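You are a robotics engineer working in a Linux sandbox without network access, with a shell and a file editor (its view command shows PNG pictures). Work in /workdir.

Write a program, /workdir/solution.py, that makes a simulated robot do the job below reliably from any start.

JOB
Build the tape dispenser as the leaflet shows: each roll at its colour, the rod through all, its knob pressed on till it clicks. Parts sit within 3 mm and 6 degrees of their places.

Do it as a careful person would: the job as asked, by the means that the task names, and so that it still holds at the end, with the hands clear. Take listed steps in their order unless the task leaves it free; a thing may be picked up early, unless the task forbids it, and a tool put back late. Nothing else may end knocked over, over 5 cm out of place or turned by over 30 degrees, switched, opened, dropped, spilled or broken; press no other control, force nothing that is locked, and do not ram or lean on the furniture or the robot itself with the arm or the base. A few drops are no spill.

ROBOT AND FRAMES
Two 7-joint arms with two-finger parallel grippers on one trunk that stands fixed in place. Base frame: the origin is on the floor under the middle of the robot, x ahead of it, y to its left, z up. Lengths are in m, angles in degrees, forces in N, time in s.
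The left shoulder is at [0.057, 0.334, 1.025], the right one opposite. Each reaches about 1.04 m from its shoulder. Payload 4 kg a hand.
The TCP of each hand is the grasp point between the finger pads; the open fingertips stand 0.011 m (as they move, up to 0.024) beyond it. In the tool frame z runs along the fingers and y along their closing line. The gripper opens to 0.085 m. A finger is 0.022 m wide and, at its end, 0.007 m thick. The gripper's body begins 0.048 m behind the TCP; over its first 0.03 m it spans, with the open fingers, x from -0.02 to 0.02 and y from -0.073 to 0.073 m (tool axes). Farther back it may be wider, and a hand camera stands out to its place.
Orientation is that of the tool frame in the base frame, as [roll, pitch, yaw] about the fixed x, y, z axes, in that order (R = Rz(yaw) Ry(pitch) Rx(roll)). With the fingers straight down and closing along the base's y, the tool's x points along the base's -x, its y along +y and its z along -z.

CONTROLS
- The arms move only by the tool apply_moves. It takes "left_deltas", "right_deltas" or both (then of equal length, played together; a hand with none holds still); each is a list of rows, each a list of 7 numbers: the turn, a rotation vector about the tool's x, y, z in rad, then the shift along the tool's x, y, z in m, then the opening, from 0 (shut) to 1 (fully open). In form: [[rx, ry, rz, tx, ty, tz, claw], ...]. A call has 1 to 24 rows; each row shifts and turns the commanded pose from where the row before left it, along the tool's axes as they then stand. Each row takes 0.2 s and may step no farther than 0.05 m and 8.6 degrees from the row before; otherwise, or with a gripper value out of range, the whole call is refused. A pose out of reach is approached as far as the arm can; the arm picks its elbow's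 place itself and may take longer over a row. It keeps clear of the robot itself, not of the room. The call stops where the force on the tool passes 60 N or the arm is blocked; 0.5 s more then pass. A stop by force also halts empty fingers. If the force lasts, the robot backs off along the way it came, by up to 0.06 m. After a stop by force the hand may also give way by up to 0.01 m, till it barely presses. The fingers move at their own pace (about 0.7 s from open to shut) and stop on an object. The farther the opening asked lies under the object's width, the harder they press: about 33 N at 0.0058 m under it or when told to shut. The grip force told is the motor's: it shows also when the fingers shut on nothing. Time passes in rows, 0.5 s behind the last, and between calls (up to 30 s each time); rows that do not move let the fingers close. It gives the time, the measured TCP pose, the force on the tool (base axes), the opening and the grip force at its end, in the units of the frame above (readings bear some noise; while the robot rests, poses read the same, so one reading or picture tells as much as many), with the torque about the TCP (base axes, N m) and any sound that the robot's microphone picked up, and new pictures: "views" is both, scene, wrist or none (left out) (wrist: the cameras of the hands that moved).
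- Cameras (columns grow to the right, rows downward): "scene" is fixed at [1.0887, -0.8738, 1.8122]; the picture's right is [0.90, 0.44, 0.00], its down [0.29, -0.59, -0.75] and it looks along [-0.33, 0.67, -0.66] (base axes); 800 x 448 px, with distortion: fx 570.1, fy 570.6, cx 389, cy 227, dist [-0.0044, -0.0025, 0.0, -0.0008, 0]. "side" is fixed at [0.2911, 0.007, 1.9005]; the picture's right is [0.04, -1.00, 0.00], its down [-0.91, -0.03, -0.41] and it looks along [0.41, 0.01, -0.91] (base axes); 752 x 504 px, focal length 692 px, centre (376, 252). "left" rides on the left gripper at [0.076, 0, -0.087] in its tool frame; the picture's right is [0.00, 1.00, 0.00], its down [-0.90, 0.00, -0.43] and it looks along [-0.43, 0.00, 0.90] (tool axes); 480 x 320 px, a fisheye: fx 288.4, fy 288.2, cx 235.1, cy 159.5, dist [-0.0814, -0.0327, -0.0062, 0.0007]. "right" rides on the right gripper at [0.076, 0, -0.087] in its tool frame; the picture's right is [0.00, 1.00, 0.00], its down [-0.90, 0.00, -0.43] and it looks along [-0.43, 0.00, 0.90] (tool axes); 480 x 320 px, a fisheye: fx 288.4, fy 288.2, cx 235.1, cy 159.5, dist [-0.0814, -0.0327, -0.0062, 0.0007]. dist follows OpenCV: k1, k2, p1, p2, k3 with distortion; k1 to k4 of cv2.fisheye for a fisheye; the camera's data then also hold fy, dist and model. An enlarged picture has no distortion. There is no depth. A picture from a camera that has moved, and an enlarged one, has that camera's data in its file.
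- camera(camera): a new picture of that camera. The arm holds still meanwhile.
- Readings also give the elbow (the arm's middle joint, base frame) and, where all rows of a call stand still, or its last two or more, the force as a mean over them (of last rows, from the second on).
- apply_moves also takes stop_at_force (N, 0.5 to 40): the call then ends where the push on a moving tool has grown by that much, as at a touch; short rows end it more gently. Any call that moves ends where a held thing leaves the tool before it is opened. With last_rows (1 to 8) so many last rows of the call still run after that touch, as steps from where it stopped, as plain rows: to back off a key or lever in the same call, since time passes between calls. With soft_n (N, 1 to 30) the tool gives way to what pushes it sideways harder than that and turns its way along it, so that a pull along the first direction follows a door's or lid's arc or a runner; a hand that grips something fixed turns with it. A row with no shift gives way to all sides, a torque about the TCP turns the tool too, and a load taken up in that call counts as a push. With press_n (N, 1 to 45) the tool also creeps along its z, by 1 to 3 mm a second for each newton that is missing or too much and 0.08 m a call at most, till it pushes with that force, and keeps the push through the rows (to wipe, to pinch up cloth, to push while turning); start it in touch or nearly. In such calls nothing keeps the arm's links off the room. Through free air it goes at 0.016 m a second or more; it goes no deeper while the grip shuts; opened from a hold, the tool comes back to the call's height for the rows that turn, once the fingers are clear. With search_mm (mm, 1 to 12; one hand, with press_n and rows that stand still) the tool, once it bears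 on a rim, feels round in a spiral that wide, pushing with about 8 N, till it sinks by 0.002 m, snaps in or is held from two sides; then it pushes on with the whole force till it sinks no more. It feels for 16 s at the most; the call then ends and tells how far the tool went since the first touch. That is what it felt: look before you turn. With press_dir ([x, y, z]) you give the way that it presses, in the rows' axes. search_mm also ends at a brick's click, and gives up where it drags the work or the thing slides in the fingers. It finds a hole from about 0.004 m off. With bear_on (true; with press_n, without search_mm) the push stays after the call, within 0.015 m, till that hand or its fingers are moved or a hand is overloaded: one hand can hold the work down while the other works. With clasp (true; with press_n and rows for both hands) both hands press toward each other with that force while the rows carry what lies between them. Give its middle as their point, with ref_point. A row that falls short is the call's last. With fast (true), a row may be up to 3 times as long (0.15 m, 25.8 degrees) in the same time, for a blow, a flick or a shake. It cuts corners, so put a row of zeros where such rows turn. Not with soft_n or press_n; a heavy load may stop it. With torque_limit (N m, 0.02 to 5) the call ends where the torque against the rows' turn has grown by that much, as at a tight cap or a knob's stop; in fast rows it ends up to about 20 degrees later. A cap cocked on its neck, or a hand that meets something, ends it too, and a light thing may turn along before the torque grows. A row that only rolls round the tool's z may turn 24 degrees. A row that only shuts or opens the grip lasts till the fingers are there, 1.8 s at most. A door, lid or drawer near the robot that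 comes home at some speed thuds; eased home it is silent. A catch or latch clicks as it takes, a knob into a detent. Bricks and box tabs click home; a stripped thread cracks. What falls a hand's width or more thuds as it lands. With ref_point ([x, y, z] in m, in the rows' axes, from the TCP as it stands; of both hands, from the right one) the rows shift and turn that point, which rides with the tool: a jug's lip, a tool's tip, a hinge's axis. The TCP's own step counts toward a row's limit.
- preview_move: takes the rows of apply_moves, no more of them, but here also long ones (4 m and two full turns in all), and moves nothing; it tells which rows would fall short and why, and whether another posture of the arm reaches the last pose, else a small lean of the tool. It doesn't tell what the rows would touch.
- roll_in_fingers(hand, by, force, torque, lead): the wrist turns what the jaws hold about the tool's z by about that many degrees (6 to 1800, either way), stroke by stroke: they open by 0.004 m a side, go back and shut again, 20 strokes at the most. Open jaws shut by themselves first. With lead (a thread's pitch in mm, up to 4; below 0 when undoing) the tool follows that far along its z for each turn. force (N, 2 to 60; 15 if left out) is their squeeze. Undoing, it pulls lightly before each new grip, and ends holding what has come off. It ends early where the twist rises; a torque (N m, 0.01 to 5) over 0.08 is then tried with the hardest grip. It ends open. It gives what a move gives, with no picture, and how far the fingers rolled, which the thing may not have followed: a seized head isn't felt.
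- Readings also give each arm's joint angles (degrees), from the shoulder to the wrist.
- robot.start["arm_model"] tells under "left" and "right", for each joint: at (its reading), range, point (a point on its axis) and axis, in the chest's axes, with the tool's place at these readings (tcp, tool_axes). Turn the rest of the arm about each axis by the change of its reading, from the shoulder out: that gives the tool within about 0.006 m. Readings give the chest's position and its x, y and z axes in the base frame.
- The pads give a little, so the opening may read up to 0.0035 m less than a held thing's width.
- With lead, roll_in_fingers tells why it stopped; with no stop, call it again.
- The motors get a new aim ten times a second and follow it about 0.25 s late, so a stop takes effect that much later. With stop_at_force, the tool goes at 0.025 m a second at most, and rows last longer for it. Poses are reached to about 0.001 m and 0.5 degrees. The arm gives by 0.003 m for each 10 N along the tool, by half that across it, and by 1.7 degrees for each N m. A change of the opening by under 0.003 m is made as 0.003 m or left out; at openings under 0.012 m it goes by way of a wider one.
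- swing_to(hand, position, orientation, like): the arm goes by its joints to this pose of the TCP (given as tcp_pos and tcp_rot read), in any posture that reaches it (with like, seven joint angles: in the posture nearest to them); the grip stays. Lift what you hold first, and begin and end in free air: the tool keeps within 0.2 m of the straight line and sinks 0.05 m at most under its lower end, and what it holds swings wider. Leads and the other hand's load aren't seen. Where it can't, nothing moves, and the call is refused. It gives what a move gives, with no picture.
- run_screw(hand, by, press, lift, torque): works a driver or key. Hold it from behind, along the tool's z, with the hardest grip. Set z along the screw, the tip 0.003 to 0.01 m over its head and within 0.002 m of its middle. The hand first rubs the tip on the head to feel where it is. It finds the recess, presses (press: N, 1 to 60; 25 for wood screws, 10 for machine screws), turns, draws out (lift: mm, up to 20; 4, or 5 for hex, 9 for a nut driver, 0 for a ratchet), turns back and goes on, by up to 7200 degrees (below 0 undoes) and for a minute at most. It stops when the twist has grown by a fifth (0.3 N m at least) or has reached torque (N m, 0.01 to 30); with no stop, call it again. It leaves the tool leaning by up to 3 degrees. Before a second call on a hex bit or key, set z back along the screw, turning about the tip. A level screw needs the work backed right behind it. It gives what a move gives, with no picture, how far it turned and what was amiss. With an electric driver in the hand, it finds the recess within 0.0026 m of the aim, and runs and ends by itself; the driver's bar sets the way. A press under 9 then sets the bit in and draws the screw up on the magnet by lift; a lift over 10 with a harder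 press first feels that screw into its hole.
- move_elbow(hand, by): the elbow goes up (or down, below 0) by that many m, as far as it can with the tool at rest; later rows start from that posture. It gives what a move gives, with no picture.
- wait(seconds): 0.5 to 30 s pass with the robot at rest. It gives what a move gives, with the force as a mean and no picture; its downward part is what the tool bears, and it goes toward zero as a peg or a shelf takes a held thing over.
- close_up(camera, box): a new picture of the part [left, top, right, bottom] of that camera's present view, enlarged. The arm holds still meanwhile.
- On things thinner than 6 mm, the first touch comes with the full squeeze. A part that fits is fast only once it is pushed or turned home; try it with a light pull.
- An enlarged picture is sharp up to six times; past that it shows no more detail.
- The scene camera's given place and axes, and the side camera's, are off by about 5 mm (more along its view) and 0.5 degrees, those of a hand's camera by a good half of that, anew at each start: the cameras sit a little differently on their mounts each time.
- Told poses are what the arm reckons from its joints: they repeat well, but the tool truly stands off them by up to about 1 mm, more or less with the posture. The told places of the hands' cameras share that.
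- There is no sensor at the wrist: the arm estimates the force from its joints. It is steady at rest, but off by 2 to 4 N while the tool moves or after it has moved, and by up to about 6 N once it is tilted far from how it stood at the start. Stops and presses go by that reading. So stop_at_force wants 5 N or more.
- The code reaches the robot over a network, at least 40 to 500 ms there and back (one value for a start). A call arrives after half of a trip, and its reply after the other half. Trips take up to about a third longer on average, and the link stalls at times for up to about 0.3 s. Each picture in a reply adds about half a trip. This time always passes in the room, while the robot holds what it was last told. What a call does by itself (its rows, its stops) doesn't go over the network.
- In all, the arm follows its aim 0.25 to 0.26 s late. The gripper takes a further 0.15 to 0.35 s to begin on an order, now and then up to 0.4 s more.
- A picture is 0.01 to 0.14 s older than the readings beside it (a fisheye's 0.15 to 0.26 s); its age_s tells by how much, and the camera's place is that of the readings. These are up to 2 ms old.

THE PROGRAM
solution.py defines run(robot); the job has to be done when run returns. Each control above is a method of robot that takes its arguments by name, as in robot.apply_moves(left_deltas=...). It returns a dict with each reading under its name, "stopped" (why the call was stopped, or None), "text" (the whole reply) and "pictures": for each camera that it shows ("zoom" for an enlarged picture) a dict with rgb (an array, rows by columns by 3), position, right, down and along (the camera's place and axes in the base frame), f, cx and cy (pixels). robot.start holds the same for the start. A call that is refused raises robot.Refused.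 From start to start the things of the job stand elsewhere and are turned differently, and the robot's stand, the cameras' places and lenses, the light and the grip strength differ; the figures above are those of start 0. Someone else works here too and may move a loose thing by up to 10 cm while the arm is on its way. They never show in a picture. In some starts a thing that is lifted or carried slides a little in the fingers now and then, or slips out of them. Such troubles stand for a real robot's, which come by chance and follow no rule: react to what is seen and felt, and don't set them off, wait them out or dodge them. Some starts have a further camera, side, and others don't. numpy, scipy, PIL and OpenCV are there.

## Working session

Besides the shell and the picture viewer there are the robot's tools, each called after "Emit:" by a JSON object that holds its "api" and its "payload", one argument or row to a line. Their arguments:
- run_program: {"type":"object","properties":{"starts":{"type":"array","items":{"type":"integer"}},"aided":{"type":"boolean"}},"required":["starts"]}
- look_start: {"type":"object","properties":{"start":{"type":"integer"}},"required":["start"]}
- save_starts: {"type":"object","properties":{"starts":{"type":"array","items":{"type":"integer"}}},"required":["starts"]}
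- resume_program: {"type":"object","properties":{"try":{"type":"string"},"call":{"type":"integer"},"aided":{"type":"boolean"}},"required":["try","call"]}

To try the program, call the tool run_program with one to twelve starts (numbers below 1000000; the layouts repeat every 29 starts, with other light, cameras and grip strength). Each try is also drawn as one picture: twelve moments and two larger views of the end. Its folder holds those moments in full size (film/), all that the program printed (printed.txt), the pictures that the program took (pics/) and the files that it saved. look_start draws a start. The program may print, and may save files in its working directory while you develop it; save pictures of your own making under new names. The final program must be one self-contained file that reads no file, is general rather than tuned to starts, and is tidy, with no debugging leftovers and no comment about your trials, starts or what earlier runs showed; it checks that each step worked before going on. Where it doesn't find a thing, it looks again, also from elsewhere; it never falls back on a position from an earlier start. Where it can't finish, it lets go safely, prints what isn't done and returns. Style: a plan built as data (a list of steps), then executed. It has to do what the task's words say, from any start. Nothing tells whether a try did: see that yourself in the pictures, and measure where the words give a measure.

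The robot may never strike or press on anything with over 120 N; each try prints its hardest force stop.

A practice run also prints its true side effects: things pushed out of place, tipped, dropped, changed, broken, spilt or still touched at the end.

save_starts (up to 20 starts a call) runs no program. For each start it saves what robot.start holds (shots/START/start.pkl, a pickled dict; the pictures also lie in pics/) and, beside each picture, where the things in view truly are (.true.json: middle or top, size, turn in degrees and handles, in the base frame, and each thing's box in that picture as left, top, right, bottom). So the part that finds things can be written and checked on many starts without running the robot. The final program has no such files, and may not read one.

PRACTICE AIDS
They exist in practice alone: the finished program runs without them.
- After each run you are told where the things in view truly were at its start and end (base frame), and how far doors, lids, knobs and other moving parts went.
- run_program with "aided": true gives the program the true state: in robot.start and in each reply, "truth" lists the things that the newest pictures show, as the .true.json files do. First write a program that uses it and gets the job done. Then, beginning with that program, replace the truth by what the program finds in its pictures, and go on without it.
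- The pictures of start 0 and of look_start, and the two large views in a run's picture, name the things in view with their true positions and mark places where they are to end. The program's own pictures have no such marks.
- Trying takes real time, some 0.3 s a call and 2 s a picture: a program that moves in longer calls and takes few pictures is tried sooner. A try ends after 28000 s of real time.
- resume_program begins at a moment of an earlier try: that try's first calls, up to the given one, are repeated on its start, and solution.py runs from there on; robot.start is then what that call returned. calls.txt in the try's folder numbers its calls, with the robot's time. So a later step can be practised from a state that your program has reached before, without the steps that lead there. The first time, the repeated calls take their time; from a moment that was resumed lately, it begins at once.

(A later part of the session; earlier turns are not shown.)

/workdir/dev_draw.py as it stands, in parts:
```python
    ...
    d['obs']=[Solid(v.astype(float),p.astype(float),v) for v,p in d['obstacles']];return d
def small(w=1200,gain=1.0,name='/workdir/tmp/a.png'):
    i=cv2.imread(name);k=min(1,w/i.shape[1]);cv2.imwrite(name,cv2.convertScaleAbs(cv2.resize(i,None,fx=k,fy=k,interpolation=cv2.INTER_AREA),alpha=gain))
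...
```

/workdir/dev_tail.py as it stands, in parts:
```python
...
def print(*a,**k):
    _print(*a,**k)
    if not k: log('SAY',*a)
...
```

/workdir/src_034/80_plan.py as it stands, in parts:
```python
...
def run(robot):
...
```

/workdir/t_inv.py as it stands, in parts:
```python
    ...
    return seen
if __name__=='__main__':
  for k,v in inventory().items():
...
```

Emit:
{"api": "run_program", "payload": {
  "starts": [112,113,114,115,116,117,118,119,120,121,122,123],
  "aided": false
}}

```text
start 112: the program ran to its end; ended at 602 s after 375 calls; force stops 0; side effects: none; picture: runs/034_start112/film.png
truly, at the start (base frame, m): dispenser base middle [0.702, 0.179, 0.752], turned -85.0 degrees; partition middle [0.717, 0.558, 0.771], turned -104.0 degrees; partition middle [0.707, 0.521, 0.771], turned -104.0 degrees; partition middle [0.698, 0.484, 0.771], turned -104.0 degrees; partition middle [0.689, 0.448, 0.771], turned -104.0 degrees; partition middle [0.68, 0.411, 0.771], turned -104.0 degrees; partition middle [0.671, 0.374, 0.771], turned -104.0 degrees; satin roll middle [0.725, -0.146, 0.772], turned -92.0 degrees; satin roll middle [0.731, 0.007, 0.772], turned -92.0 degrees; satin roll middle [0.723, -0.197, 0.772], turned -92.0 degrees; satin roll middle [0.727, -0.095, 0.772], turned -92.0 degrees; satin roll middle [0.729, -0.044, 0.772], turned -92.0 degrees; steel rod middle [0.632, -0.092, 0.758], turned 178.0 degrees; rod knob middle [0.594, 0.444, 0.755], turned -14.0 degrees; partition tray middle [0.66, 0.474, 0.748], turned -104.0 degrees; yellow t-shirt middle [0.778, -0.456, 0.77], its own corners (two of the hem, then the upper outer ends) [[0.767, -0.424, 0.749], [0.76, -0.45, 0.741], [0.692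, -0.514, 0.741], [0.878, -0.429, 0.742]], the middle of its top edge [0.795, -0.5, 0.742], 21% lying open
truly, at the end (base frame, m): dispenser base middle [0.706, 0.179, 0.752], turned -84.0 degrees; partition middle [0.715, 0.093, 0.775], turned -84.0 degrees; partition middle [0.711, 0.127, 0.775], turned -84.0 degrees; partition middle [0.708, 0.162, 0.775], turned -84.0 degrees; partition middle [0.704, 0.196, 0.775], turned -84.0 degrees; partition middle [0.7, 0.23, 0.775], turned -84.0 degrees; partition middle [0.696, 0.265, 0.775], turned -84.0 degrees; satin roll middle [0.698, 0.247, 0.782], turned -84.0 degrees; satin roll middle [0.702, 0.214, 0.782], turned -84.0 degrees; satin roll middle [0.706, 0.179, 0.782], turned -84.0 degrees; satin roll middle [0.709, 0.145, 0.782], turned -84.0 degrees; satin roll middle [0.713, 0.11, 0.782], turned -84.0 degrees; steel rod middle [0.706, 0.175, 0.785], turned -174.0 degrees; rod knob middle [0.695, 0.281, 0.785], turned 6.0 degrees; partition tray middle [0.659, 0.471, 0.748], turned -104.0 degrees; yellow t-shirt middle [0.778, -0.456, 0.77], its own corners (two of the hem, then the upper outer ends) [[0.767, -0.424, 0.749], [0.76, -0.45, 0.741], [0.692, -0.514, 0.741], [0.878, -0.429, 0.742]], the middle of its top edge [0.795, -0.5, 0.742], 21% lying open
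The dispenser is built.

start 113: the program ran to its end; ended at 559 s after 389 calls; force stops 0; side effects: none; picture: runs/034_start113/film.png
truly, at the start (base frame, m): dispenser base middle [0.748, 0.005, 0.752], turned -87.0 degrees; partition middle [0.719, 0.353, 0.771], turned -90.0 degrees; partition middle [0.719, 0.315, 0.771], turned -90.0 degrees; partition middle [0.719, 0.277, 0.771], turned -90.0 degrees; partition middle [0.719, 0.239, 0.771], turned -90.0 degrees; partition middle [0.718, 0.201, 0.771], turned -90.0 degrees; partition middle [0.718, 0.163, 0.771], turned -90.0 degrees; satin roll middle [0.704, -0.326, 0.772], turned -89.0 degrees; satin roll middle [0.701, -0.173, 0.772], turned -89.0 degrees; satin roll middle [0.706, -0.377, 0.772], turned -89.0 degrees; satin roll middle [0.703, -0.275, 0.772], turned -89.0 degrees; satin roll middle [0.702, -0.224, 0.772], turned -89.0 degrees; steel rod middle [0.608, -0.278, 0.758], turned -179.0 degrees; rod knob middle [0.627, 0.212, 0.755], turned 0.0 degrees; satin roll tray middle [0.665, -0.275, 0.749], turned -89.0 degrees
truly, at the end (base frame, m): dispenser base middle [0.75, 0.005, 0.752], turned -88.0 degrees; partition middle [0.753, -0.081, 0.775], turned -88.0 degrees; partition middle [0.751, -0.047, 0.775], turned -88.0 degrees; partition middle [0.75, -0.013, 0.775], turned -88.0 degrees; partition middle [0.749, 0.022, 0.775], turned -88.0 degrees; partition middle [0.748, 0.057, 0.775], turned -88.0 degrees; partition middle [0.747, 0.091, 0.775], turned -88.0 degrees; satin roll middle [0.748, 0.074, 0.782], turned -88.0 degrees; satin roll middle [0.749, 0.04, 0.782], turned -88.0 degrees; satin roll middle [0.75, 0.004, 0.782], turned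 -88.0 degrees; satin roll middle [0.751, -0.029, 0.782], turned -88.0 degrees; satin roll middle [0.752, -0.064, 0.782], turned -88.0 degrees; steel rod middle [0.749, 0.002, 0.785], turned -178.0 degrees; rod knob middle [0.745, 0.108, 0.785], turned -178.0 degrees; satin roll tray middle [0.663, -0.276, 0.749], turned -89.0 degrees; partition tray middle [0.684, 0.258, 0.748], turned -90.0 degrees
The dispenser is built.

start 114: the program ran to its end; ended at 695 s after 364 calls; force stops 0; side effects: none; picture: runs/034_start114/film.png
truly, at the start (base frame, m): dispenser base middle [0.74, 0.104, 0.752], turned -87.0 degrees; partition middle [0.735, 0.455, 0.771], turned -90.0 degrees; partition middle [0.735, 0.417, 0.771], turned -90.0 degrees; partition middle [0.735, 0.379, 0.771], turned -90.0 degrees; partition middle [0.735, 0.341, 0.771], turned -90.0 degrees; partition middle [0.735, 0.303, 0.771], turned -90.0 degrees; partition middle [0.735, 0.265, 0.771], turned -90.0 degrees; satin roll middle [0.734, -0.235, 0.772], turned -84.0 degrees; satin roll middle [0.717, -0.083, 0.772], turned -84.0 degrees; satin roll middle [0.74, -0.286, 0.772], turned -84.0 degrees; satin roll middle [0.729, -0.184, 0.772], turned -84.0 degrees; satin roll middle [0.723, -0.134, 0.772], turned -84.0 degrees; steel rod middle [0.634, -0.196, 0.758], turned -174.0 degrees; rod knob middle [0.643, 0.314, 0.755], turned 0.0 degrees; satin roll tray middle [0.69, -0.189, 0.749], turned -84.0 degrees; partition tray middle [0.7, 0.36, 0.748], turned -90.0 degrees
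truly, at the end (base frame, m): dispenser base middle [0.741, 0.105, 0.752], turned -87.0 degrees; partition middle [0.745, 0.018, 0.775], turned -87.0 degrees; partition middle [0.744, 0.053, 0.775], turned -87.0 degrees; partition middle [0.742, 0.087, 0.775], turned -87.0 degrees; partition middle [0.74, 0.122, 0.775], turned -87.0 degrees; partition middle [0.738, 0.156, 0.775], turned -87.0 degrees; partition middle [0.736, 0.191, 0.775], turned -87.0 degrees; satin roll middle [0.738, 0.173, 0.782], turned -87.0 degrees; satin roll middle [0.739, 0.139, 0.782], turned -87.0 degrees; satin roll middle [0.741, 0.105, 0.782], turned -87.0 degrees; satin roll middle [0.743, 0.07, 0.782], turned -87.0 degrees; satin roll middle [0.745, 0.035, 0.782], turned -87.0 degrees; steel rod middle [0.74, 0.102, 0.785], turned -177.0 degrees; rod knob middle [0.735, 0.208, 0.785], turned 3.0 degrees; partition tray middle [0.7, 0.36, 0.748], turned -90.0 degrees; yellow t-shirt middle [0.778, -0.556, 0.77], its own corners (two of the hem, then the upper outer ends) [[0.767, -0.524, 0.749], [0.76, -0.55, 0.741], [0.692, -0.614, 0.741], [0.878, -0.529, 0.742]], the middle of its top edge [0.795, -0.6, 0.742], 21% lying open
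The dispenser is built.

start 115: the program ran to its end; ended at 559 s after 370 calls; force stops 0; side effects: none; picture: runs/034_start115/film.png
truly, at the start (base frame, m): dispenser base middle [0.763, 0.094, 0.752], turned -102.0 degrees; partition middle [0.723, 0.452, 0.771], turned -88.0 degrees; partition middle [0.724, 0.414, 0.771], turned -88.0 degrees; partition middle [0.725, 0.376, 0.771], turned -88.0 degrees; partition middle [0.726, 0.338, 0.771], turned -88.0 degrees; partition middle [0.727, 0.3, 0.771], turned -88.0 degrees; partition middle [0.728, 0.262, 0.771], turned -88.0 degrees; satin roll middle [0.72, -0.228, 0.772], turned -93.0 degrees; satin roll middle [0.729, -0.076, 0.772], turned -93.0 degrees; satin roll middle [0.717, -0.279, 0.772], turned -93.0 degrees; satin roll middle [0.723, -0.177, 0.772], turned -93.0 degrees; satin roll middle [0.726, -0.126, 0.772], turned -93.0 degrees; steel rod middle [0.628, -0.173, 0.758], turned 177.0 degrees; rod knob middle [0.635, 0.308, 0.755], turned 1.0 degrees; satin roll tray middle [0.685, -0.175, 0.749], turned -93.0 degrees
truly, at the end (base frame, m): dispenser base middle [0.766, 0.096, 0.752], turned -101.0 degrees; partition middle [0.749, 0.011, 0.775], turned -101.0 degrees; partition middle [0.756, 0.045, 0.775], turned -101.0 degrees; partition middle [0.762, 0.079, 0.775], turned -101.0 degrees; partition middle [0.769, 0.112, 0.775], turned -101.0 degrees; partition middle [0.775, 0.146, 0.775], turned -101.0 degrees; partition middle [0.782, 0.18, 0.775], turned -101.0 degrees; satin roll middle [0.779, 0.163, 0.782], turned -101.0 degrees; satin roll middle [0.772, 0.129, 0.782], turned -101.0 degrees; satin roll middle [0.766, 0.096, 0.782], turned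 -101.0 degrees; satin roll middle [0.759, 0.061, 0.782], turned -101.0 degrees; satin roll middle [0.752, 0.028, 0.782], turned -101.0 degrees; steel rod middle [0.764, 0.092, 0.785], turned 169.0 degrees; rod knob middle [0.785, 0.196, 0.785], turned 169.0 degrees; partition tray middle [0.691, 0.356, 0.748], turned -88.0 degrees; yellow t-shirt middle [0.778, -0.556, 0.77], its own corners (two of the hem, then the upper outer ends) [[0.767, -0.524, 0.749], [0.76, -0.55, 0.741], [0.692, -0.614, 0.741], [0.878, -0.529, 0.742]], the middle of its top edge [0.795, -0.6, 0.742], 21% lying open
The dispenser is built.

start 116: the program ran to its end; ended at 663 s after 412 calls; force stops 0; side effects: none; picture: runs/034_start116/film.png
truly, at the start (base frame, m): dispenser base middle [0.756, 0.01, 0.752], turned -94.0 degrees; partition middle [0.735, 0.405, 0.771], turned -90.0 degrees; partition middle [0.735, 0.367, 0.771], turned -90.0 degrees; partition middle [0.735, 0.329, 0.771], turned -90.0 degrees; partition middle [0.735, 0.291, 0.771], turned -90.0 degrees; partition middle [0.735, 0.253, 0.771], turned -90.0 degrees; partition middle [0.735, 0.215, 0.771], turned -90.0 degrees; satin roll middle [0.736, -0.312, 0.772], turned -94.0 degrees; satin roll middle [0.748, -0.16, 0.772], turned -94.0 degrees; satin roll middle [0.732, -0.363, 0.772], turned -94.0 degrees; satin roll middle [0.74, -0.262, 0.772], turned -94.0 degrees; satin roll middle [0.744, -0.211, 0.772], turned -94.0 degrees; steel rod middle [0.645, -0.255, 0.758], turned 176.0 degrees; rod knob middle [0.643, 0.264, 0.755], turned 0.0 degrees; yellow t-shirt middle [0.778, -0.606, 0.77], its own corners (two of the hem, then the upper outer ends) [[0.767, -0.574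, 0.749], [0.76, -0.6, 0.741], [0.692, -0.664, 0.741], [0.878, -0.579, 0.742]], the middle of its top edge [0.795, -0.65, 0.742], 21% lying open
truly, at the end (base frame, m): dispenser base middle [0.759, 0.009, 0.752], turned -94.0 degrees; partition middle [0.753, -0.077, 0.775], turned -94.0 degrees; partition middle [0.756, -0.043, 0.775], turned -94.0 degrees; partition middle [0.758, -0.008, 0.775], turned -94.0 degrees; partition middle [0.761, 0.026, 0.775], turned -94.0 degrees; partition middle [0.763, 0.061, 0.775], turned -94.0 degrees; partition middle [0.766, 0.095, 0.775], turned -94.0 degrees; satin roll middle [0.764, 0.078, 0.782], turned -94.0 degrees; satin roll middle [0.762, 0.044, 0.782], turned -94.0 degrees; satin roll middle [0.759, 0.009, 0.782], turned -94.0 degrees; satin roll middle [0.757, -0.025, 0.782], turned -94.0 degrees; satin roll middle [0.754, -0.06, 0.782], turned -94.0 degrees; steel rod middle [0.759, 0.005, 0.785], turned 175.0 degrees; rod knob middle [0.768, 0.111, 0.785], turned 176.0 degrees; partition tray middle [0.7, 0.31, 0.748], turned -90.0 degrees; satin roll tray middle [0.701, -0.258, 0.749], turned -94.0 degrees
rod through all: the rod's tip cannot be brought before the hole
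The dispenser is built.

start 117: the program ran to its end; ended at 708 s after 453 calls; force stops 0; side effects: none; picture: runs/034_start117/film.png
truly, at the start (base frame, m): dispenser base middle [0.721, 0.155, 0.752], turned -87.0 degrees; partition middle [0.712, 0.506, 0.771], turned -89.0 degrees; partition middle [0.712, 0.468, 0.771], turned -89.0 degrees; partition middle [0.713, 0.43, 0.771], turned -89.0 degrees; partition middle [0.713, 0.392, 0.771], turned -89.0 degrees; partition middle [0.713, 0.354, 0.771], turned -89.0 degrees; partition middle [0.714, 0.316, 0.771], turned -89.0 degrees; satin roll middle [0.732, -0.186, 0.772], turned -96.0 degrees; satin roll middle [0.748, -0.034, 0.772], turned -96.0 degrees; satin roll middle [0.727, -0.236, 0.772], turned -96.0 degrees; satin roll middle [0.738, -0.135, 0.772], turned -96.0 degrees; satin roll middle [0.743, -0.084, 0.772], turned -96.0 degrees; steel rod middle [0.643, -0.126, 0.758], turned 174.0 degrees; rod knob middle [0.622, 0.364, 0.755], turned 1.0 degrees; satin roll tray middle [0.699, -0.131, 0.749], turned -96.0 degrees
truly, at the end (base frame, m): dispenser base middle [0.724, 0.157, 0.752], turned -86.0 degrees; partition middle [0.728, 0.105, 0.775], turned -86.0 degrees; partition middle [0.726, 0.139, 0.775], turned -86.0 degrees; partition middle [0.73, 0.07, 0.775], turned 94.0 degrees; partition middle [0.723, 0.174, 0.775], turned -86.0 degrees; partition middle [0.721, 0.208, 0.775], turned -86.0 degrees; partition middle [0.718, 0.243, 0.775], turned -86.0 degrees; satin roll middle [0.719, 0.226, 0.782], turned -86.0 degrees; satin roll middle [0.722, 0.191, 0.782], turned -86.0 degrees; satin roll middle [0.724, 0.157, 0.782], turned -86.0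 degrees; satin roll middle [0.727, 0.123, 0.782], turned -86.0 degrees; satin roll middle [0.729, 0.088, 0.782], turned -86.0 degrees; steel rod middle [0.724, 0.153, 0.785], turned -176.0 degrees; rod knob middle [0.717, 0.259, 0.785], turned 3.0 degrees; partition tray middle [0.678, 0.411, 0.748], turned -89.0 degrees; yellow t-shirt middle [0.778, -0.506, 0.77], its own corners (two of the hem, then the upper outer ends) [[0.767, -0.474, 0.749], [0.76, -0.5, 0.741], [0.692, -0.564, 0.741], [0.878, -0.479, 0.742]], the middle of its top edge [0.795, -0.55, 0.742], 21% lying open
partition into slot 1: the partition slipped out of the left hand
While clearing the left hand: the left hand did not get where it was sent
partition into slot 4: the partition slipped out of the left hand
partition into slot 6: the left hand did not get where it was sent
The dispenser is built.

start 118: the program ran to its end; ended at 826 s after 453 calls; force stops 0; side effects: none; picture: runs/034_start118/film.png
truly, at the start (base frame, m): dispenser base middle [0.775, 0.095, 0.752], turned -85.0 degrees; partition middle [0.705, 0.46, 0.771], turned -93.0 degrees; partition middle [0.703, 0.422, 0.771], turned -93.0 degrees; partition middle [0.701, 0.384, 0.771], turned -93.0 degrees; partition middle [0.699, 0.346, 0.771], turned -93.0 degrees; partition middle [0.697, 0.308, 0.771], turned -93.0 degrees; partition middle [0.695, 0.27, 0.771], turned -93.0 degrees; satin roll middle [0.732, -0.231, 0.772], turned -81.0 degrees; satin roll middle [0.707, -0.08, 0.772], turned -81.0 degrees; satin roll middle [0.741, -0.281, 0.772], turned -81.0 degrees; satin roll middle [0.724, -0.181, 0.772], turned -81.0 degrees; satin roll middle [0.715, -0.13, 0.772], turned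 -81.0 degrees; steel rod middle [0.63, -0.197, 0.758], turned -171.0 degrees; rod knob middle [0.606, 0.324, 0.755], turned -3.0 degrees; partition tray middle [0.665, 0.367, 0.748], turned -93.0 degrees; satin roll tray middle [0.686, -0.187, 0.749], turned -81.0 degrees
truly, at the end (base frame, m): dispenser base middle [0.779, 0.096, 0.752], turned -84.0 degrees; partition middle [0.784, 0.044, 0.775], turned -84.0 degrees; partition middle [0.787, 0.01, 0.775], turned -84.0 degrees; partition middle [0.781, 0.079, 0.775], turned -84.0 degrees; partition middle [0.777, 0.113, 0.775], turned -84.0 degrees; partition middle [0.774, 0.147, 0.775], turned -84.0 degrees; partition middle [0.77, 0.182, 0.775], turned -84.0 degrees; satin roll middle [0.772, 0.165, 0.782], turned -84.0 degrees; satin roll middle [0.776, 0.131, 0.782], turned -84.0 degrees; satin roll middle [0.779, 0.097, 0.782], turned -84.0 degrees; satin roll middle [0.782, 0.062, 0.782], turned -84.0 degrees; satin roll middle [0.786, 0.027, 0.782], turned -84.0 degrees; steel rod middle [0.779, 0.093, 0.785], turned -175.0 degrees; rod knob middle [0.769, 0.199, 0.785], turned 5.0 degrees; partition tray middle [0.665, 0.365, 0.748], turned -93.0 degrees; yellow t-shirt middle [0.778, -0.556, 0.77], its own corners (two of the hem, then the upper outer ends) [[0.767, -0.524, 0.749], [0.76, -0.55, 0.741], [0.692, -0.614, 0.741], [0.878, -0.529, 0.742]], the middle of its top edge [0.795, -0.6, 0.742], 21% lying open
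partition into slot 5: the partition slipped out of the left hand
partition into slot 6: the partition cannot be gripped where it lies
The dispenser is built.

start 119: the program ran to its end; ended at 660 s after 382 calls; force stops 0; side effects: none; picture: runs/034_start119/film.png
truly, at the start (base frame, m): dispenser base middle [0.744, 0.101, 0.752], turned -97.0 degrees; partition middle [0.716, 0.457, 0.771], turned -97.0 degrees; partition middle [0.711, 0.419, 0.771], turned -97.0 degrees; partition middle [0.706, 0.382, 0.771], turned -97.0 degrees; partition middle [0.701, 0.344, 0.771], turned -97.0 degrees; partition middle [0.697, 0.306, 0.771], turned -97.0 degrees; partition middle [0.692, 0.269, 0.771], turned -97.0 degrees; satin roll middle [0.72, -0.226, 0.772], turned -89.0 degrees; satin roll middle [0.719, -0.073, 0.772], turned -89.0 degrees; satin roll middle [0.721, -0.277, 0.772], turned -89.0 degrees; satin roll middle [0.72, -0.175, 0.772], turned -89.0 degrees; satin roll middle [0.719, -0.124, 0.772], turned -89.0 degrees; steel rod middle [0.625, -0.177, 0.758], turned -179.0 degrees; rod knob middle [0.607, 0.329, 0.755], turned -7.0 degrees; satin roll tray middle [0.681, -0.176, 0.749], turned -89.0 degrees; partition tray middle [0.669, 0.367, 0.748], turned -97.0 degrees
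truly, at the end (base frame, m): dispenser base middle [0.747, 0.1, 0.752], turned -97.0 degrees; partition middle [0.737, 0.014, 0.775], turned -97.0 degrees; partition middle [0.741, 0.049, 0.775], turned -97.0 degrees; partition middle [0.746, 0.083, 0.775], turned -97.0 degrees; partition middle [0.75, 0.117, 0.775], turned -97.0 degrees; partition middle [0.754, 0.151, 0.775], turned -97.0 degrees; partition middle [0.758, 0.185, 0.775], turned -97.0 degrees; satin roll middle [0.755, 0.168, 0.782], turned -97.0 degrees; satin roll middle [0.752, 0.135, 0.782], turned -97.0 degrees; satin roll middle [0.748, 0.1, 0.782], turned -97.0 degrees; satin roll middle [0.743, 0.066, 0.782], turned -97.0 degrees; satin roll middle [0.739, 0.03, 0.782], turned -97.0 degrees; steel rod middle [0.747, 0.096, 0.785], turned 173.0 degrees; rod knob middle [0.761, 0.201, 0.785], turned -8.0 degrees; partition tray middle [0.669, 0.367, 0.748], turned -97.0 degrees; yellow t-shirt middle [0.778, -0.556, 0.77], its own corners (two of the hem, then the upper outer ends) [[0.767, -0.524, 0.749], [0.76, -0.55, 0.741], [0.692, -0.614, 0.741], [0.878, -0.529, 0.742]], the middle of its top edge [0.795, -0.6, 0.742], 21% lying open
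roll onto mark 2: the red roll slipped out of the right hand
The dispenser is built.

start 120: the program ran to its end; ended at 699 s after 464 calls; force stops 0; side effects: none; picture: runs/034_start120/film.png
truly, at the start (base frame, m): dispenser base middle [0.77, -0.009, 0.752], turned -80.0 degrees; partition middle [0.735, 0.355, 0.771], turned -90.0 degrees; partition middle [0.735, 0.317, 0.771], turned -90.0 degrees; partition middle [0.735, 0.279, 0.771], turned -90.0 degrees; partition middle [0.735, 0.241, 0.771], turned -90.0 degrees; partition middle [0.735, 0.203, 0.771], turned -90.0 degrees; partition middle [0.735, 0.165, 0.771], turned -90.0 degrees; satin roll middle [0.729, -0.346, 0.772], turned -101.0 degrees; satin roll middle [0.757, -0.196, 0.772], turned -101.0 degrees; satin roll middle [0.72, -0.397, 0.772], turned -101.0 degrees; satin roll middle [0.739, -0.296, 0.772], turned -101.0 degrees; satin roll middle [0.748, -0.246, 0.772], turned -101.0 degrees; steel rod middle [0.645, -0.28, 0.758], turned 169.0 degrees; rod knob middle [0.643, 0.214, 0.755], turned 0.0 degrees; satin roll tray middle [0.701, -0.289, 0.749], turned -101.0 degrees
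truly, at the end (base frame, m): dispenser base middle [0.776, -0.006, 0.752], turned -81.0 degrees; partition middle [0.789, -0.092, 0.775], turned -81.0 degrees; partition middle [0.784, -0.058, 0.775], turned -81.0 degrees; partition middle [0.778, -0.024, 0.775], turned -81.0 degrees; partition middle [0.773, 0.011, 0.775], turned -81.0 degrees; partition middle [0.768, 0.045, 0.775], turned -81.0 degrees; partition middle [0.762, 0.079, 0.775], turned -81.0 degrees; satin roll middle [0.765, 0.063, 0.782], turned -81.0 degrees; satin roll middle [0.77, 0.028, 0.782], turned -81.0 degrees; satin roll middle [0.776, -0.006, 0.782], turned -81.0 degrees; satin roll middle [0.781, -0.04, 0.782], turned -81.0 degrees; satin roll middle [0.787, -0.075, 0.782], turned -81.0 degrees; steel rod middle [0.777, -0.009, 0.785], turned -171.0 degrees; rod knob middle [0.76, 0.095, 0.785], turned 9.0 degrees; satin roll tray middle [0.7, -0.289, 0.749], turned -101.0 degrees; partition tray middle [0.7, 0.257, 0.748], turned -90.0 degrees
partition into slot 3: the partition does not sit in its place
partition into slot 3: the partition does not go in
roll onto mark 2: the red roll slipped out of the right hand
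The dispenser is built.

start 121: the program ran to its end; ended at 538 s after 365 calls; force stops 0; side effects: none; picture: runs/034_start121/film.png
truly, at the start (base frame, m): dispenser base middle [0.766, -0.003, 0.752], turned -77.0 degrees; partition middle [0.739, 0.359, 0.771], turned -92.0 degrees; partition middle [0.737, 0.321, 0.771], turned -92.0 degrees; partition middle [0.736, 0.283, 0.771], turned -92.0 degrees; partition middle [0.734, 0.245, 0.771], turned -92.0 degrees; partition middle [0.733, 0.207, 0.771], turned -92.0 degrees; partition middle [0.731, 0.169, 0.771], turned -92.0 degrees; satin roll middle [0.718, -0.332, 0.772], turned -83.0 degrees; satin roll middle [0.698, -0.18, 0.772], turned -83.0 degrees; satin roll middle [0.725, -0.382, 0.772], turned -83.0 degrees; satin roll middle [0.712, -0.281, 0.772], turned -83.0 degrees; satin roll middle [0.705, -0.231, 0.772], turned -83.0 degrees; steel rod middle [0.617, -0.295, 0.758], turned -173.0 degrees; rod knob middle [0.642, 0.222, 0.755], turned -2.0 degrees; partition tray middle [0.7, 0.265, 0.748], turned -92.0 degrees; satin roll tray middle [0.673, -0.286, 0.749], turned -83.0 degrees
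truly, at the end (base frame, m): dispenser base middle [0.77, -0.004, 0.752], turned -77.0 degrees; partition middle [0.789, -0.088, 0.775], turned -77.0 degrees; partition middle [0.781, -0.054, 0.775], turned -77.0 degrees; partition middle [0.773, -0.021, 0.775], turned -77.0 degrees; partition middle [0.765, 0.013, 0.775], turned -77.0 degrees; partition middle [0.758, 0.047, 0.775], turned -77.0 degrees; partition middle [0.75, 0.08, 0.775], turned -77.0 degrees; satin roll middle [0.754, 0.064, 0.782], turned -77.0 degrees; satin roll middle [0.762, 0.029, 0.782], turned -77.0 degrees; satin roll middle [0.77, -0.004, 0.782], turned -77.0 degrees; satin roll middle [0.778, -0.037, 0.782], turned -77.0 degrees; satin roll middle [0.786, -0.072, 0.782], turned -77.0 degrees; steel rod middle [0.769, -0.007, 0.785], turned -167.0 degrees; rod knob middle [0.745, 0.097, 0.785], turned 13.0 degrees; satin roll tray middle [0.673, -0.286, 0.749], turned -83.0 degrees; partition tray middle [0.701, 0.265, 0.748], turned -92.0 degrees
The dispenser is built.

start 122: the program ran to its end; ended at 697 s after 374 calls; force stops 0; side effects: none; picture: runs/034_start122/film.png
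truly, at the start (base frame, m): dispenser base middle [0.776, 0.035, 0.752], turned -95.0 degrees; partition middle [0.773, 0.401, 0.771], turned -93.0 degrees; partition middle [0.771, 0.363, 0.771], turned -93.0 degrees; partition middle [0.769, 0.325, 0.771], turned -93.0 degrees; partition middle [0.767, 0.287, 0.771], turned -93.0 degrees; partition middle [0.765, 0.249, 0.771], turned -93.0 degrees; partition middle [0.762, 0.211, 0.771], turned -93.0 degrees; satin roll middle [0.749, -0.295, 0.772], turned -96.0 degrees; satin roll middle [0.765, -0.143, 0.772], turned -96.0 degrees; satin roll middle [0.743, -0.346, 0.772], turned -96.0 degrees; satin roll middle [0.754, -0.245, 0.772], turned -96.0 degrees; satin roll middle [0.759, -0.194, 0.772], turned -96.0 degrees; steel rod middle [0.659, -0.236, 0.758], turned 174.0 degrees; rod knob middle [0.674, 0.265, 0.755], turned -3.0 degrees; satin roll tray middle [0.716, -0.241, 0.749], turned -96.0 degrees
truly, at the end (base frame, m): dispenser base middle [0.78, 0.035, 0.752], turned -94.0 degrees; partition middle [0.773, -0.052, 0.775], turned -94.0 degrees; partition middle [0.776, -0.017, 0.775], turned -95.0 degrees; partition middle [0.779, 0.017, 0.775], turned -94.0 degrees; partition middle [0.782, 0.052, 0.775], turned -94.0 degrees; partition middle [0.784, 0.086, 0.775], turned -94.0 degrees; partition middle [0.787, 0.121, 0.775], turned -94.0 degrees; satin roll middle [0.785, 0.104, 0.782], turned -94.0 degrees; satin roll middle [0.783, 0.069, 0.782], turned -94.0 degrees; satin roll middle [0.78, 0.034, 0.782], turned -94.0 degrees; satin roll middle [0.778, 0.0, 0.782], turned -94.0 degrees; satin roll middle [0.775, -0.035, 0.782], turned -94.0 degrees; steel rod middle [0.779, 0.031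, 0.785], turned 175.0 degrees; rod knob middle [0.788, 0.137, 0.785], turned 175.0 degrees; partition tray middle [0.733, 0.307, 0.748], turned -93.0 degrees; satin roll tray middle [0.715, -0.241, 0.749], turned -96.0 degrees
The dispenser is built.

start 123: the program ran to its end; ended at 586 s after 367 calls; force stops 0; side effects: none; picture: runs/034_start123/film.png
truly, at the start (base frame, m): dispenser base middle [0.701, -0.009, 0.752], turned -88.0 degrees; partition middle [0.719, 0.35, 0.771], turned -95.0 degrees; partition middle [0.716, 0.312, 0.771], turned -95.0 degrees; partition middle [0.712, 0.274, 0.771], turned -95.0 degrees; partition middle [0.709, 0.236, 0.771], turned -95.0 degrees; partition middle [0.705, 0.198, 0.771], turned -95.0 degrees; partition middle [0.702, 0.16, 0.771], turned -95.0 degrees; satin roll middle [0.712, -0.339, 0.772], turned -97.0 degrees; satin roll middle [0.729, -0.187, 0.772], turned -97.0 degrees; satin roll middle [0.706, -0.39, 0.772], turned -97.0 degrees; satin roll middle [0.718, -0.288, 0.772], turned -97.0 degrees; satin roll middle [0.723, -0.238, 0.772], turned -97.0 degrees; steel rod middle [0.623, -0.278, 0.758], turned 173.0 degrees; rod knob middle [0.615, 0.217, 0.755], turned -5.0 degrees; partition tray middle [0.676, 0.258, 0.748], turned -95.0 degrees
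truly, at the end (base frame, m): dispenser base middle [0.702, -0.01, 0.752], turned -88.0 degrees; partition middle [0.704, -0.096, 0.775], turned -88.0 degrees; partition middle [0.703, -0.061, 0.775], turned -88.0 degrees; partition middle [0.703, -0.027, 0.775], turned -88.0 degrees; partition middle [0.702, 0.008, 0.775], turned -88.0 degrees; partition middle [0.701, 0.042, 0.775], turned -88.0 degrees; partition middle [0.699, 0.077, 0.775], turned -88.0 degrees; satin roll middle [0.7, 0.06, 0.782], turned -88.0 degrees; satin roll middle [0.701, 0.025, 0.782], turned -88.0 degrees; satin roll middle [0.702, -0.009, 0.782], turned -88.0 degrees; satin roll middle [0.703, -0.044, 0.782], turned -88.0 degrees; satin roll middle [0.704, -0.079, 0.782], turned -88.0 degrees; steel rod middle [0.701, -0.013, 0.785], turned -178.0 degrees; rod knob middle [0.698, 0.093, 0.785], turned 2.0 degrees; satin roll tray middle [0.679, -0.284, 0.749], turned -97.0 degrees; partition tray middle [0.676, 0.257, 0.748], turned -95.0 degrees
The dispenser is built.
```

```bash
cd /workdir && cat > t_end2.py <<'E'
import numpy as np
D={112:"706 179|715 93|711 127|708 162|704 196|700 230|696 265|698 247|702 214|706 179|709 145|713 110|706 175|695 281",
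113:"750 5|753 -81|751 -47|750 -13|749 22|748 57|747 91|748 74|749 40|750 4|751 -29|752 -64|749 2|745 108",
114:"741 105|745 18|744 53|742 87|740 122|738 156|736 191|738 173|739 139|741 105|743 70|745 35|740 102|735 208",
115:"766 96|749 11|756 45|762 79|769 112|775 146|782 180|779 163|772 129|766 96|759 61|752 28|764 92|785 196",
116:"759 9|753 -77|756 -43|758 -8|761 26|763 61|766 95|764 78|762 44|759 9|757 -25|754 -60|759 5|768 111",
117:"724 157|730 70|728 105|726 139|723 174|721 208|718 243|719 226|722 191|724 157|727 123|729 88|724 153|717 259",
118:"779 96|787 10|784 44|781 79|777 113|774 147|770 182|772 165|776 131|779 97|782 62|786 27|779 93|769 199",
119:"747 100|737 14|741 49|746 83|750 117|754 151|758 185|755 168|752 135|748 100|743 66|739 30|747 96|761 201",
120:"776 -6|789 -92|784 -58|778 -24|773 11|768 45|762 79|765 63|770 28|776 -6|781 -40|787 -75|777 -9|760 95",
121:"770 -4|789 -88|781 -54|773 -21|765 13|758 47|750 80|754 64|762 29|770 -4|778 -37|786 -72|769 -7|745 97",
122:"780 35|773 -52|776 -17|779 17|782 52|784 86|787 121|785 104|783 69|780 34|778 0|775 -35|779 31|788 137",
123:"702 -10|704 -96|703 -61|703 -27|702 8|701 42|699 77|700 60|701 25|702 -9|703 -44|704 -79|701 -13|698 93"}
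for s,t in D.items():
    p=np.array([list(map(float,q.split())) for q in t.split('|')]);b=p[0];ax=p[6]-p[1];ax/=np.linalg.norm(ax)
    want=np.r_[34.7*(np.arange(6)-2.5),34.7*(2-np.arange(5)),-2.75,103.25]
    e=np.linalg.norm(p[1:]-b-want[:,None]*ax,axis=1)
    print(s,'partitions %.1f rolls %.1f rod %.1f knob %.1f  knob-rod %.1f'%(e[:6].max(),e[6:11].max(),e[11],e[12],(p[13]-p[12])@ax))
E
python t_end2.py
python - <<'E'
import glob,cv2,numpy as np
tiles=[]
for s in range(112,124):
    fs=sorted(glob.glob(f'/workdir/runs/034_start{s}/pics/*_zoom.png'))
    im=cv2.imread(fs[-6]);k=min(300/im.shape[1],260/im.shape[0]);im=cv2.resize(im,None,fx=k,fy=k,interpolation=cv2.INTER_AREA)
    t=np.zeros((260,270,3),np.uint8);im=im[:,:270];t[:im.shape[0],:im.shape[1]]=im;cv2.putText(t,str(s),(5,20),0,0.7,(255,255,255),2);tiles.append(t)
cv2.imwrite('/workdir/tmp/end12.png',np.vstack([np.hstack(tiles[i:i+4]) for i in range(0,12,4)]))
def sheet(s,lo,hi,name,cols=9):
    fs=sorted(glob.glob(f'/workdir/runs/034_start{s}/pics/*.png'))
    fs=[f for f in fs if 'scene' not in f and 'side' not in f][lo:hi];ts=[]
    for f in fs:
        im=cv2.imread(f);k=150/max(im.shape[:2]);im=cv2.resize(im,None,fx=k,fy=k,interpolation=cv2.INTER_AREA)
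        t=np.zeros((150,150,3),np.uint8);t[:im.shape[0],:im.shape[1]]=im;cv2.putText(t,f.split('/')[-1][:3],(3,14),0,0.5,(0,255,255),1);ts.append(t)
    while len(ts)%cols: ts.append(ts[0]*0)
    cv2.imwrite(name,np.vstack([np.hstack(ts[i:i+cols]) for i in range(0,len(ts),cols)]))
sheet(120,28,73,'/workdir/tmp/s120.png')
E
```

```text
112 partitions 0.8 rolls 1.1 rod 1.3 knob 0.7  knob-rod 106.6
113 partitions 0.9 rolls 1.0 rod 1.1 knob 1.4  knob-rod 106.1
114 partitions 1.0 rolls 1.4 rod 1.2 knob 0.6  knob-rod 106.1
115 partitions 1.5 rolls 1.2 rod 2.0 knob 1.6  knob-rod 106.1
116 partitions 0.9 rolls 0.9 rod 1.3 knob 1.5  knob-rod 106.4
117 partitions 1.1 rolls 0.9 rod 1.3 knob 1.0  knob-rod 106.2
118 partitions 0.8 rolls 1.0 rod 0.4 knob 0.3  knob-rod 106.5
119 partitions 1.2 rolls 1.2 rod 1.3 knob 2.0  knob-rod 105.9
120 partitions 1.1 rolls 0.6 rod 0.6 knob 1.0  knob-rod 105.4
121 partitions 1.1 rolls 0.8 rod 1.7 knob 1.7  knob-rod 106.7
122 partitions 0.9 rolls 1.0 rod 1.5 knob 1.0  knob-rod 106.4
123 partitions 1.1 rolls 1.0 rod 1.1 knob 1.0  knob-rod 106.0
```

View /workdir/tmp/end12.png

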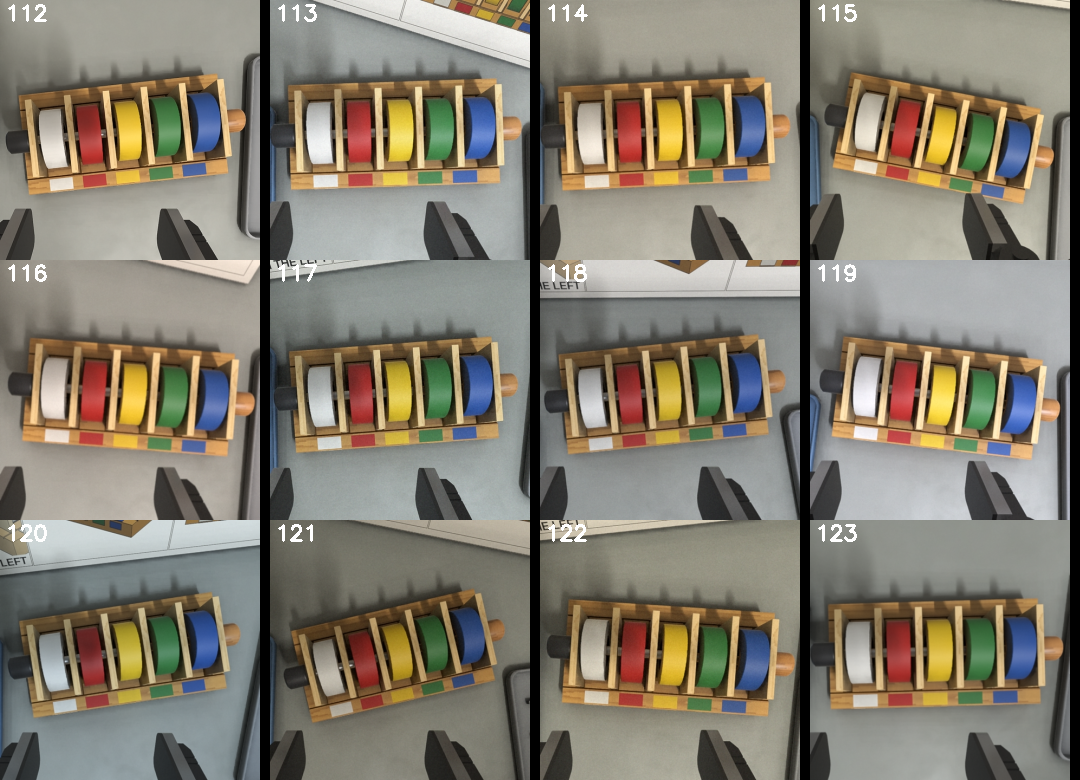

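View /workdir/tmp/s120.png

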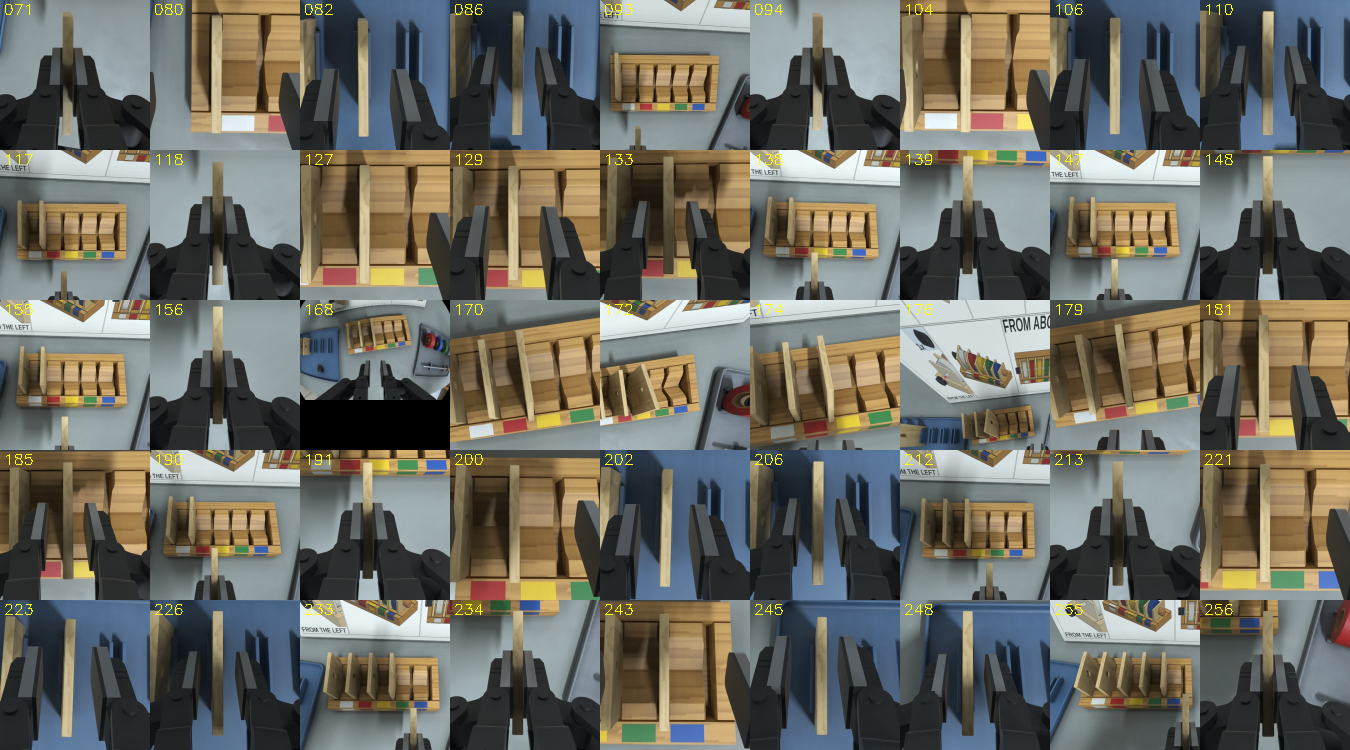

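```bash
cd /workdir && cat > sheet.py <<'E'
import glob,cv2,sys,numpy as np
def sheet(run,lo,hi,cols=9,px=150):
    fs=sorted(glob.glob(f'/workdir/runs/{run}/pics/*.png'))
    fs=[f for f in fs if 'scene' not in f and 'side' not in f][lo:hi];ts=[]
    for f in fs:
        im=cv2.imread(f);k=px/max(im.shape[:2]);im=cv2.resize(im,None,fx=k,fy=k,interpolation=cv2.INTER_AREA)
        t=np.zeros((px,px,3),np.uint8);t[:im.shape[0],:im.shape[1]]=im;cv2.putText(t,run[-3:]+':'+f.split('/')[-1][:3],(3,14),0,0.45,(0,255,255),1);ts.append(t)
    while len(ts)%cols: ts.append(ts[0]*0)
    return np.vstack([np.hstack(ts[i:i+cols]) for i in range(0,len(ts),cols)])
if __name__=='__main__':
    a=sys.argv[1:]
    cv2.imwrite('/workdir/tmp/a.png',np.vstack([sheet(a[i],int(a[i+1]),int(a[i+2])) for i in range(0,len(a),3)]))
E
python sheet.py 034_start118 44 89 && cp tmp/a.png tmp/s118.png; python sheet.py 034_start117 24 42 034_start117 46 82 && cp tmp/a.png tmp/s117.png; python sheet.py 034_start116 -54 -27
```

```text
(no output)
```

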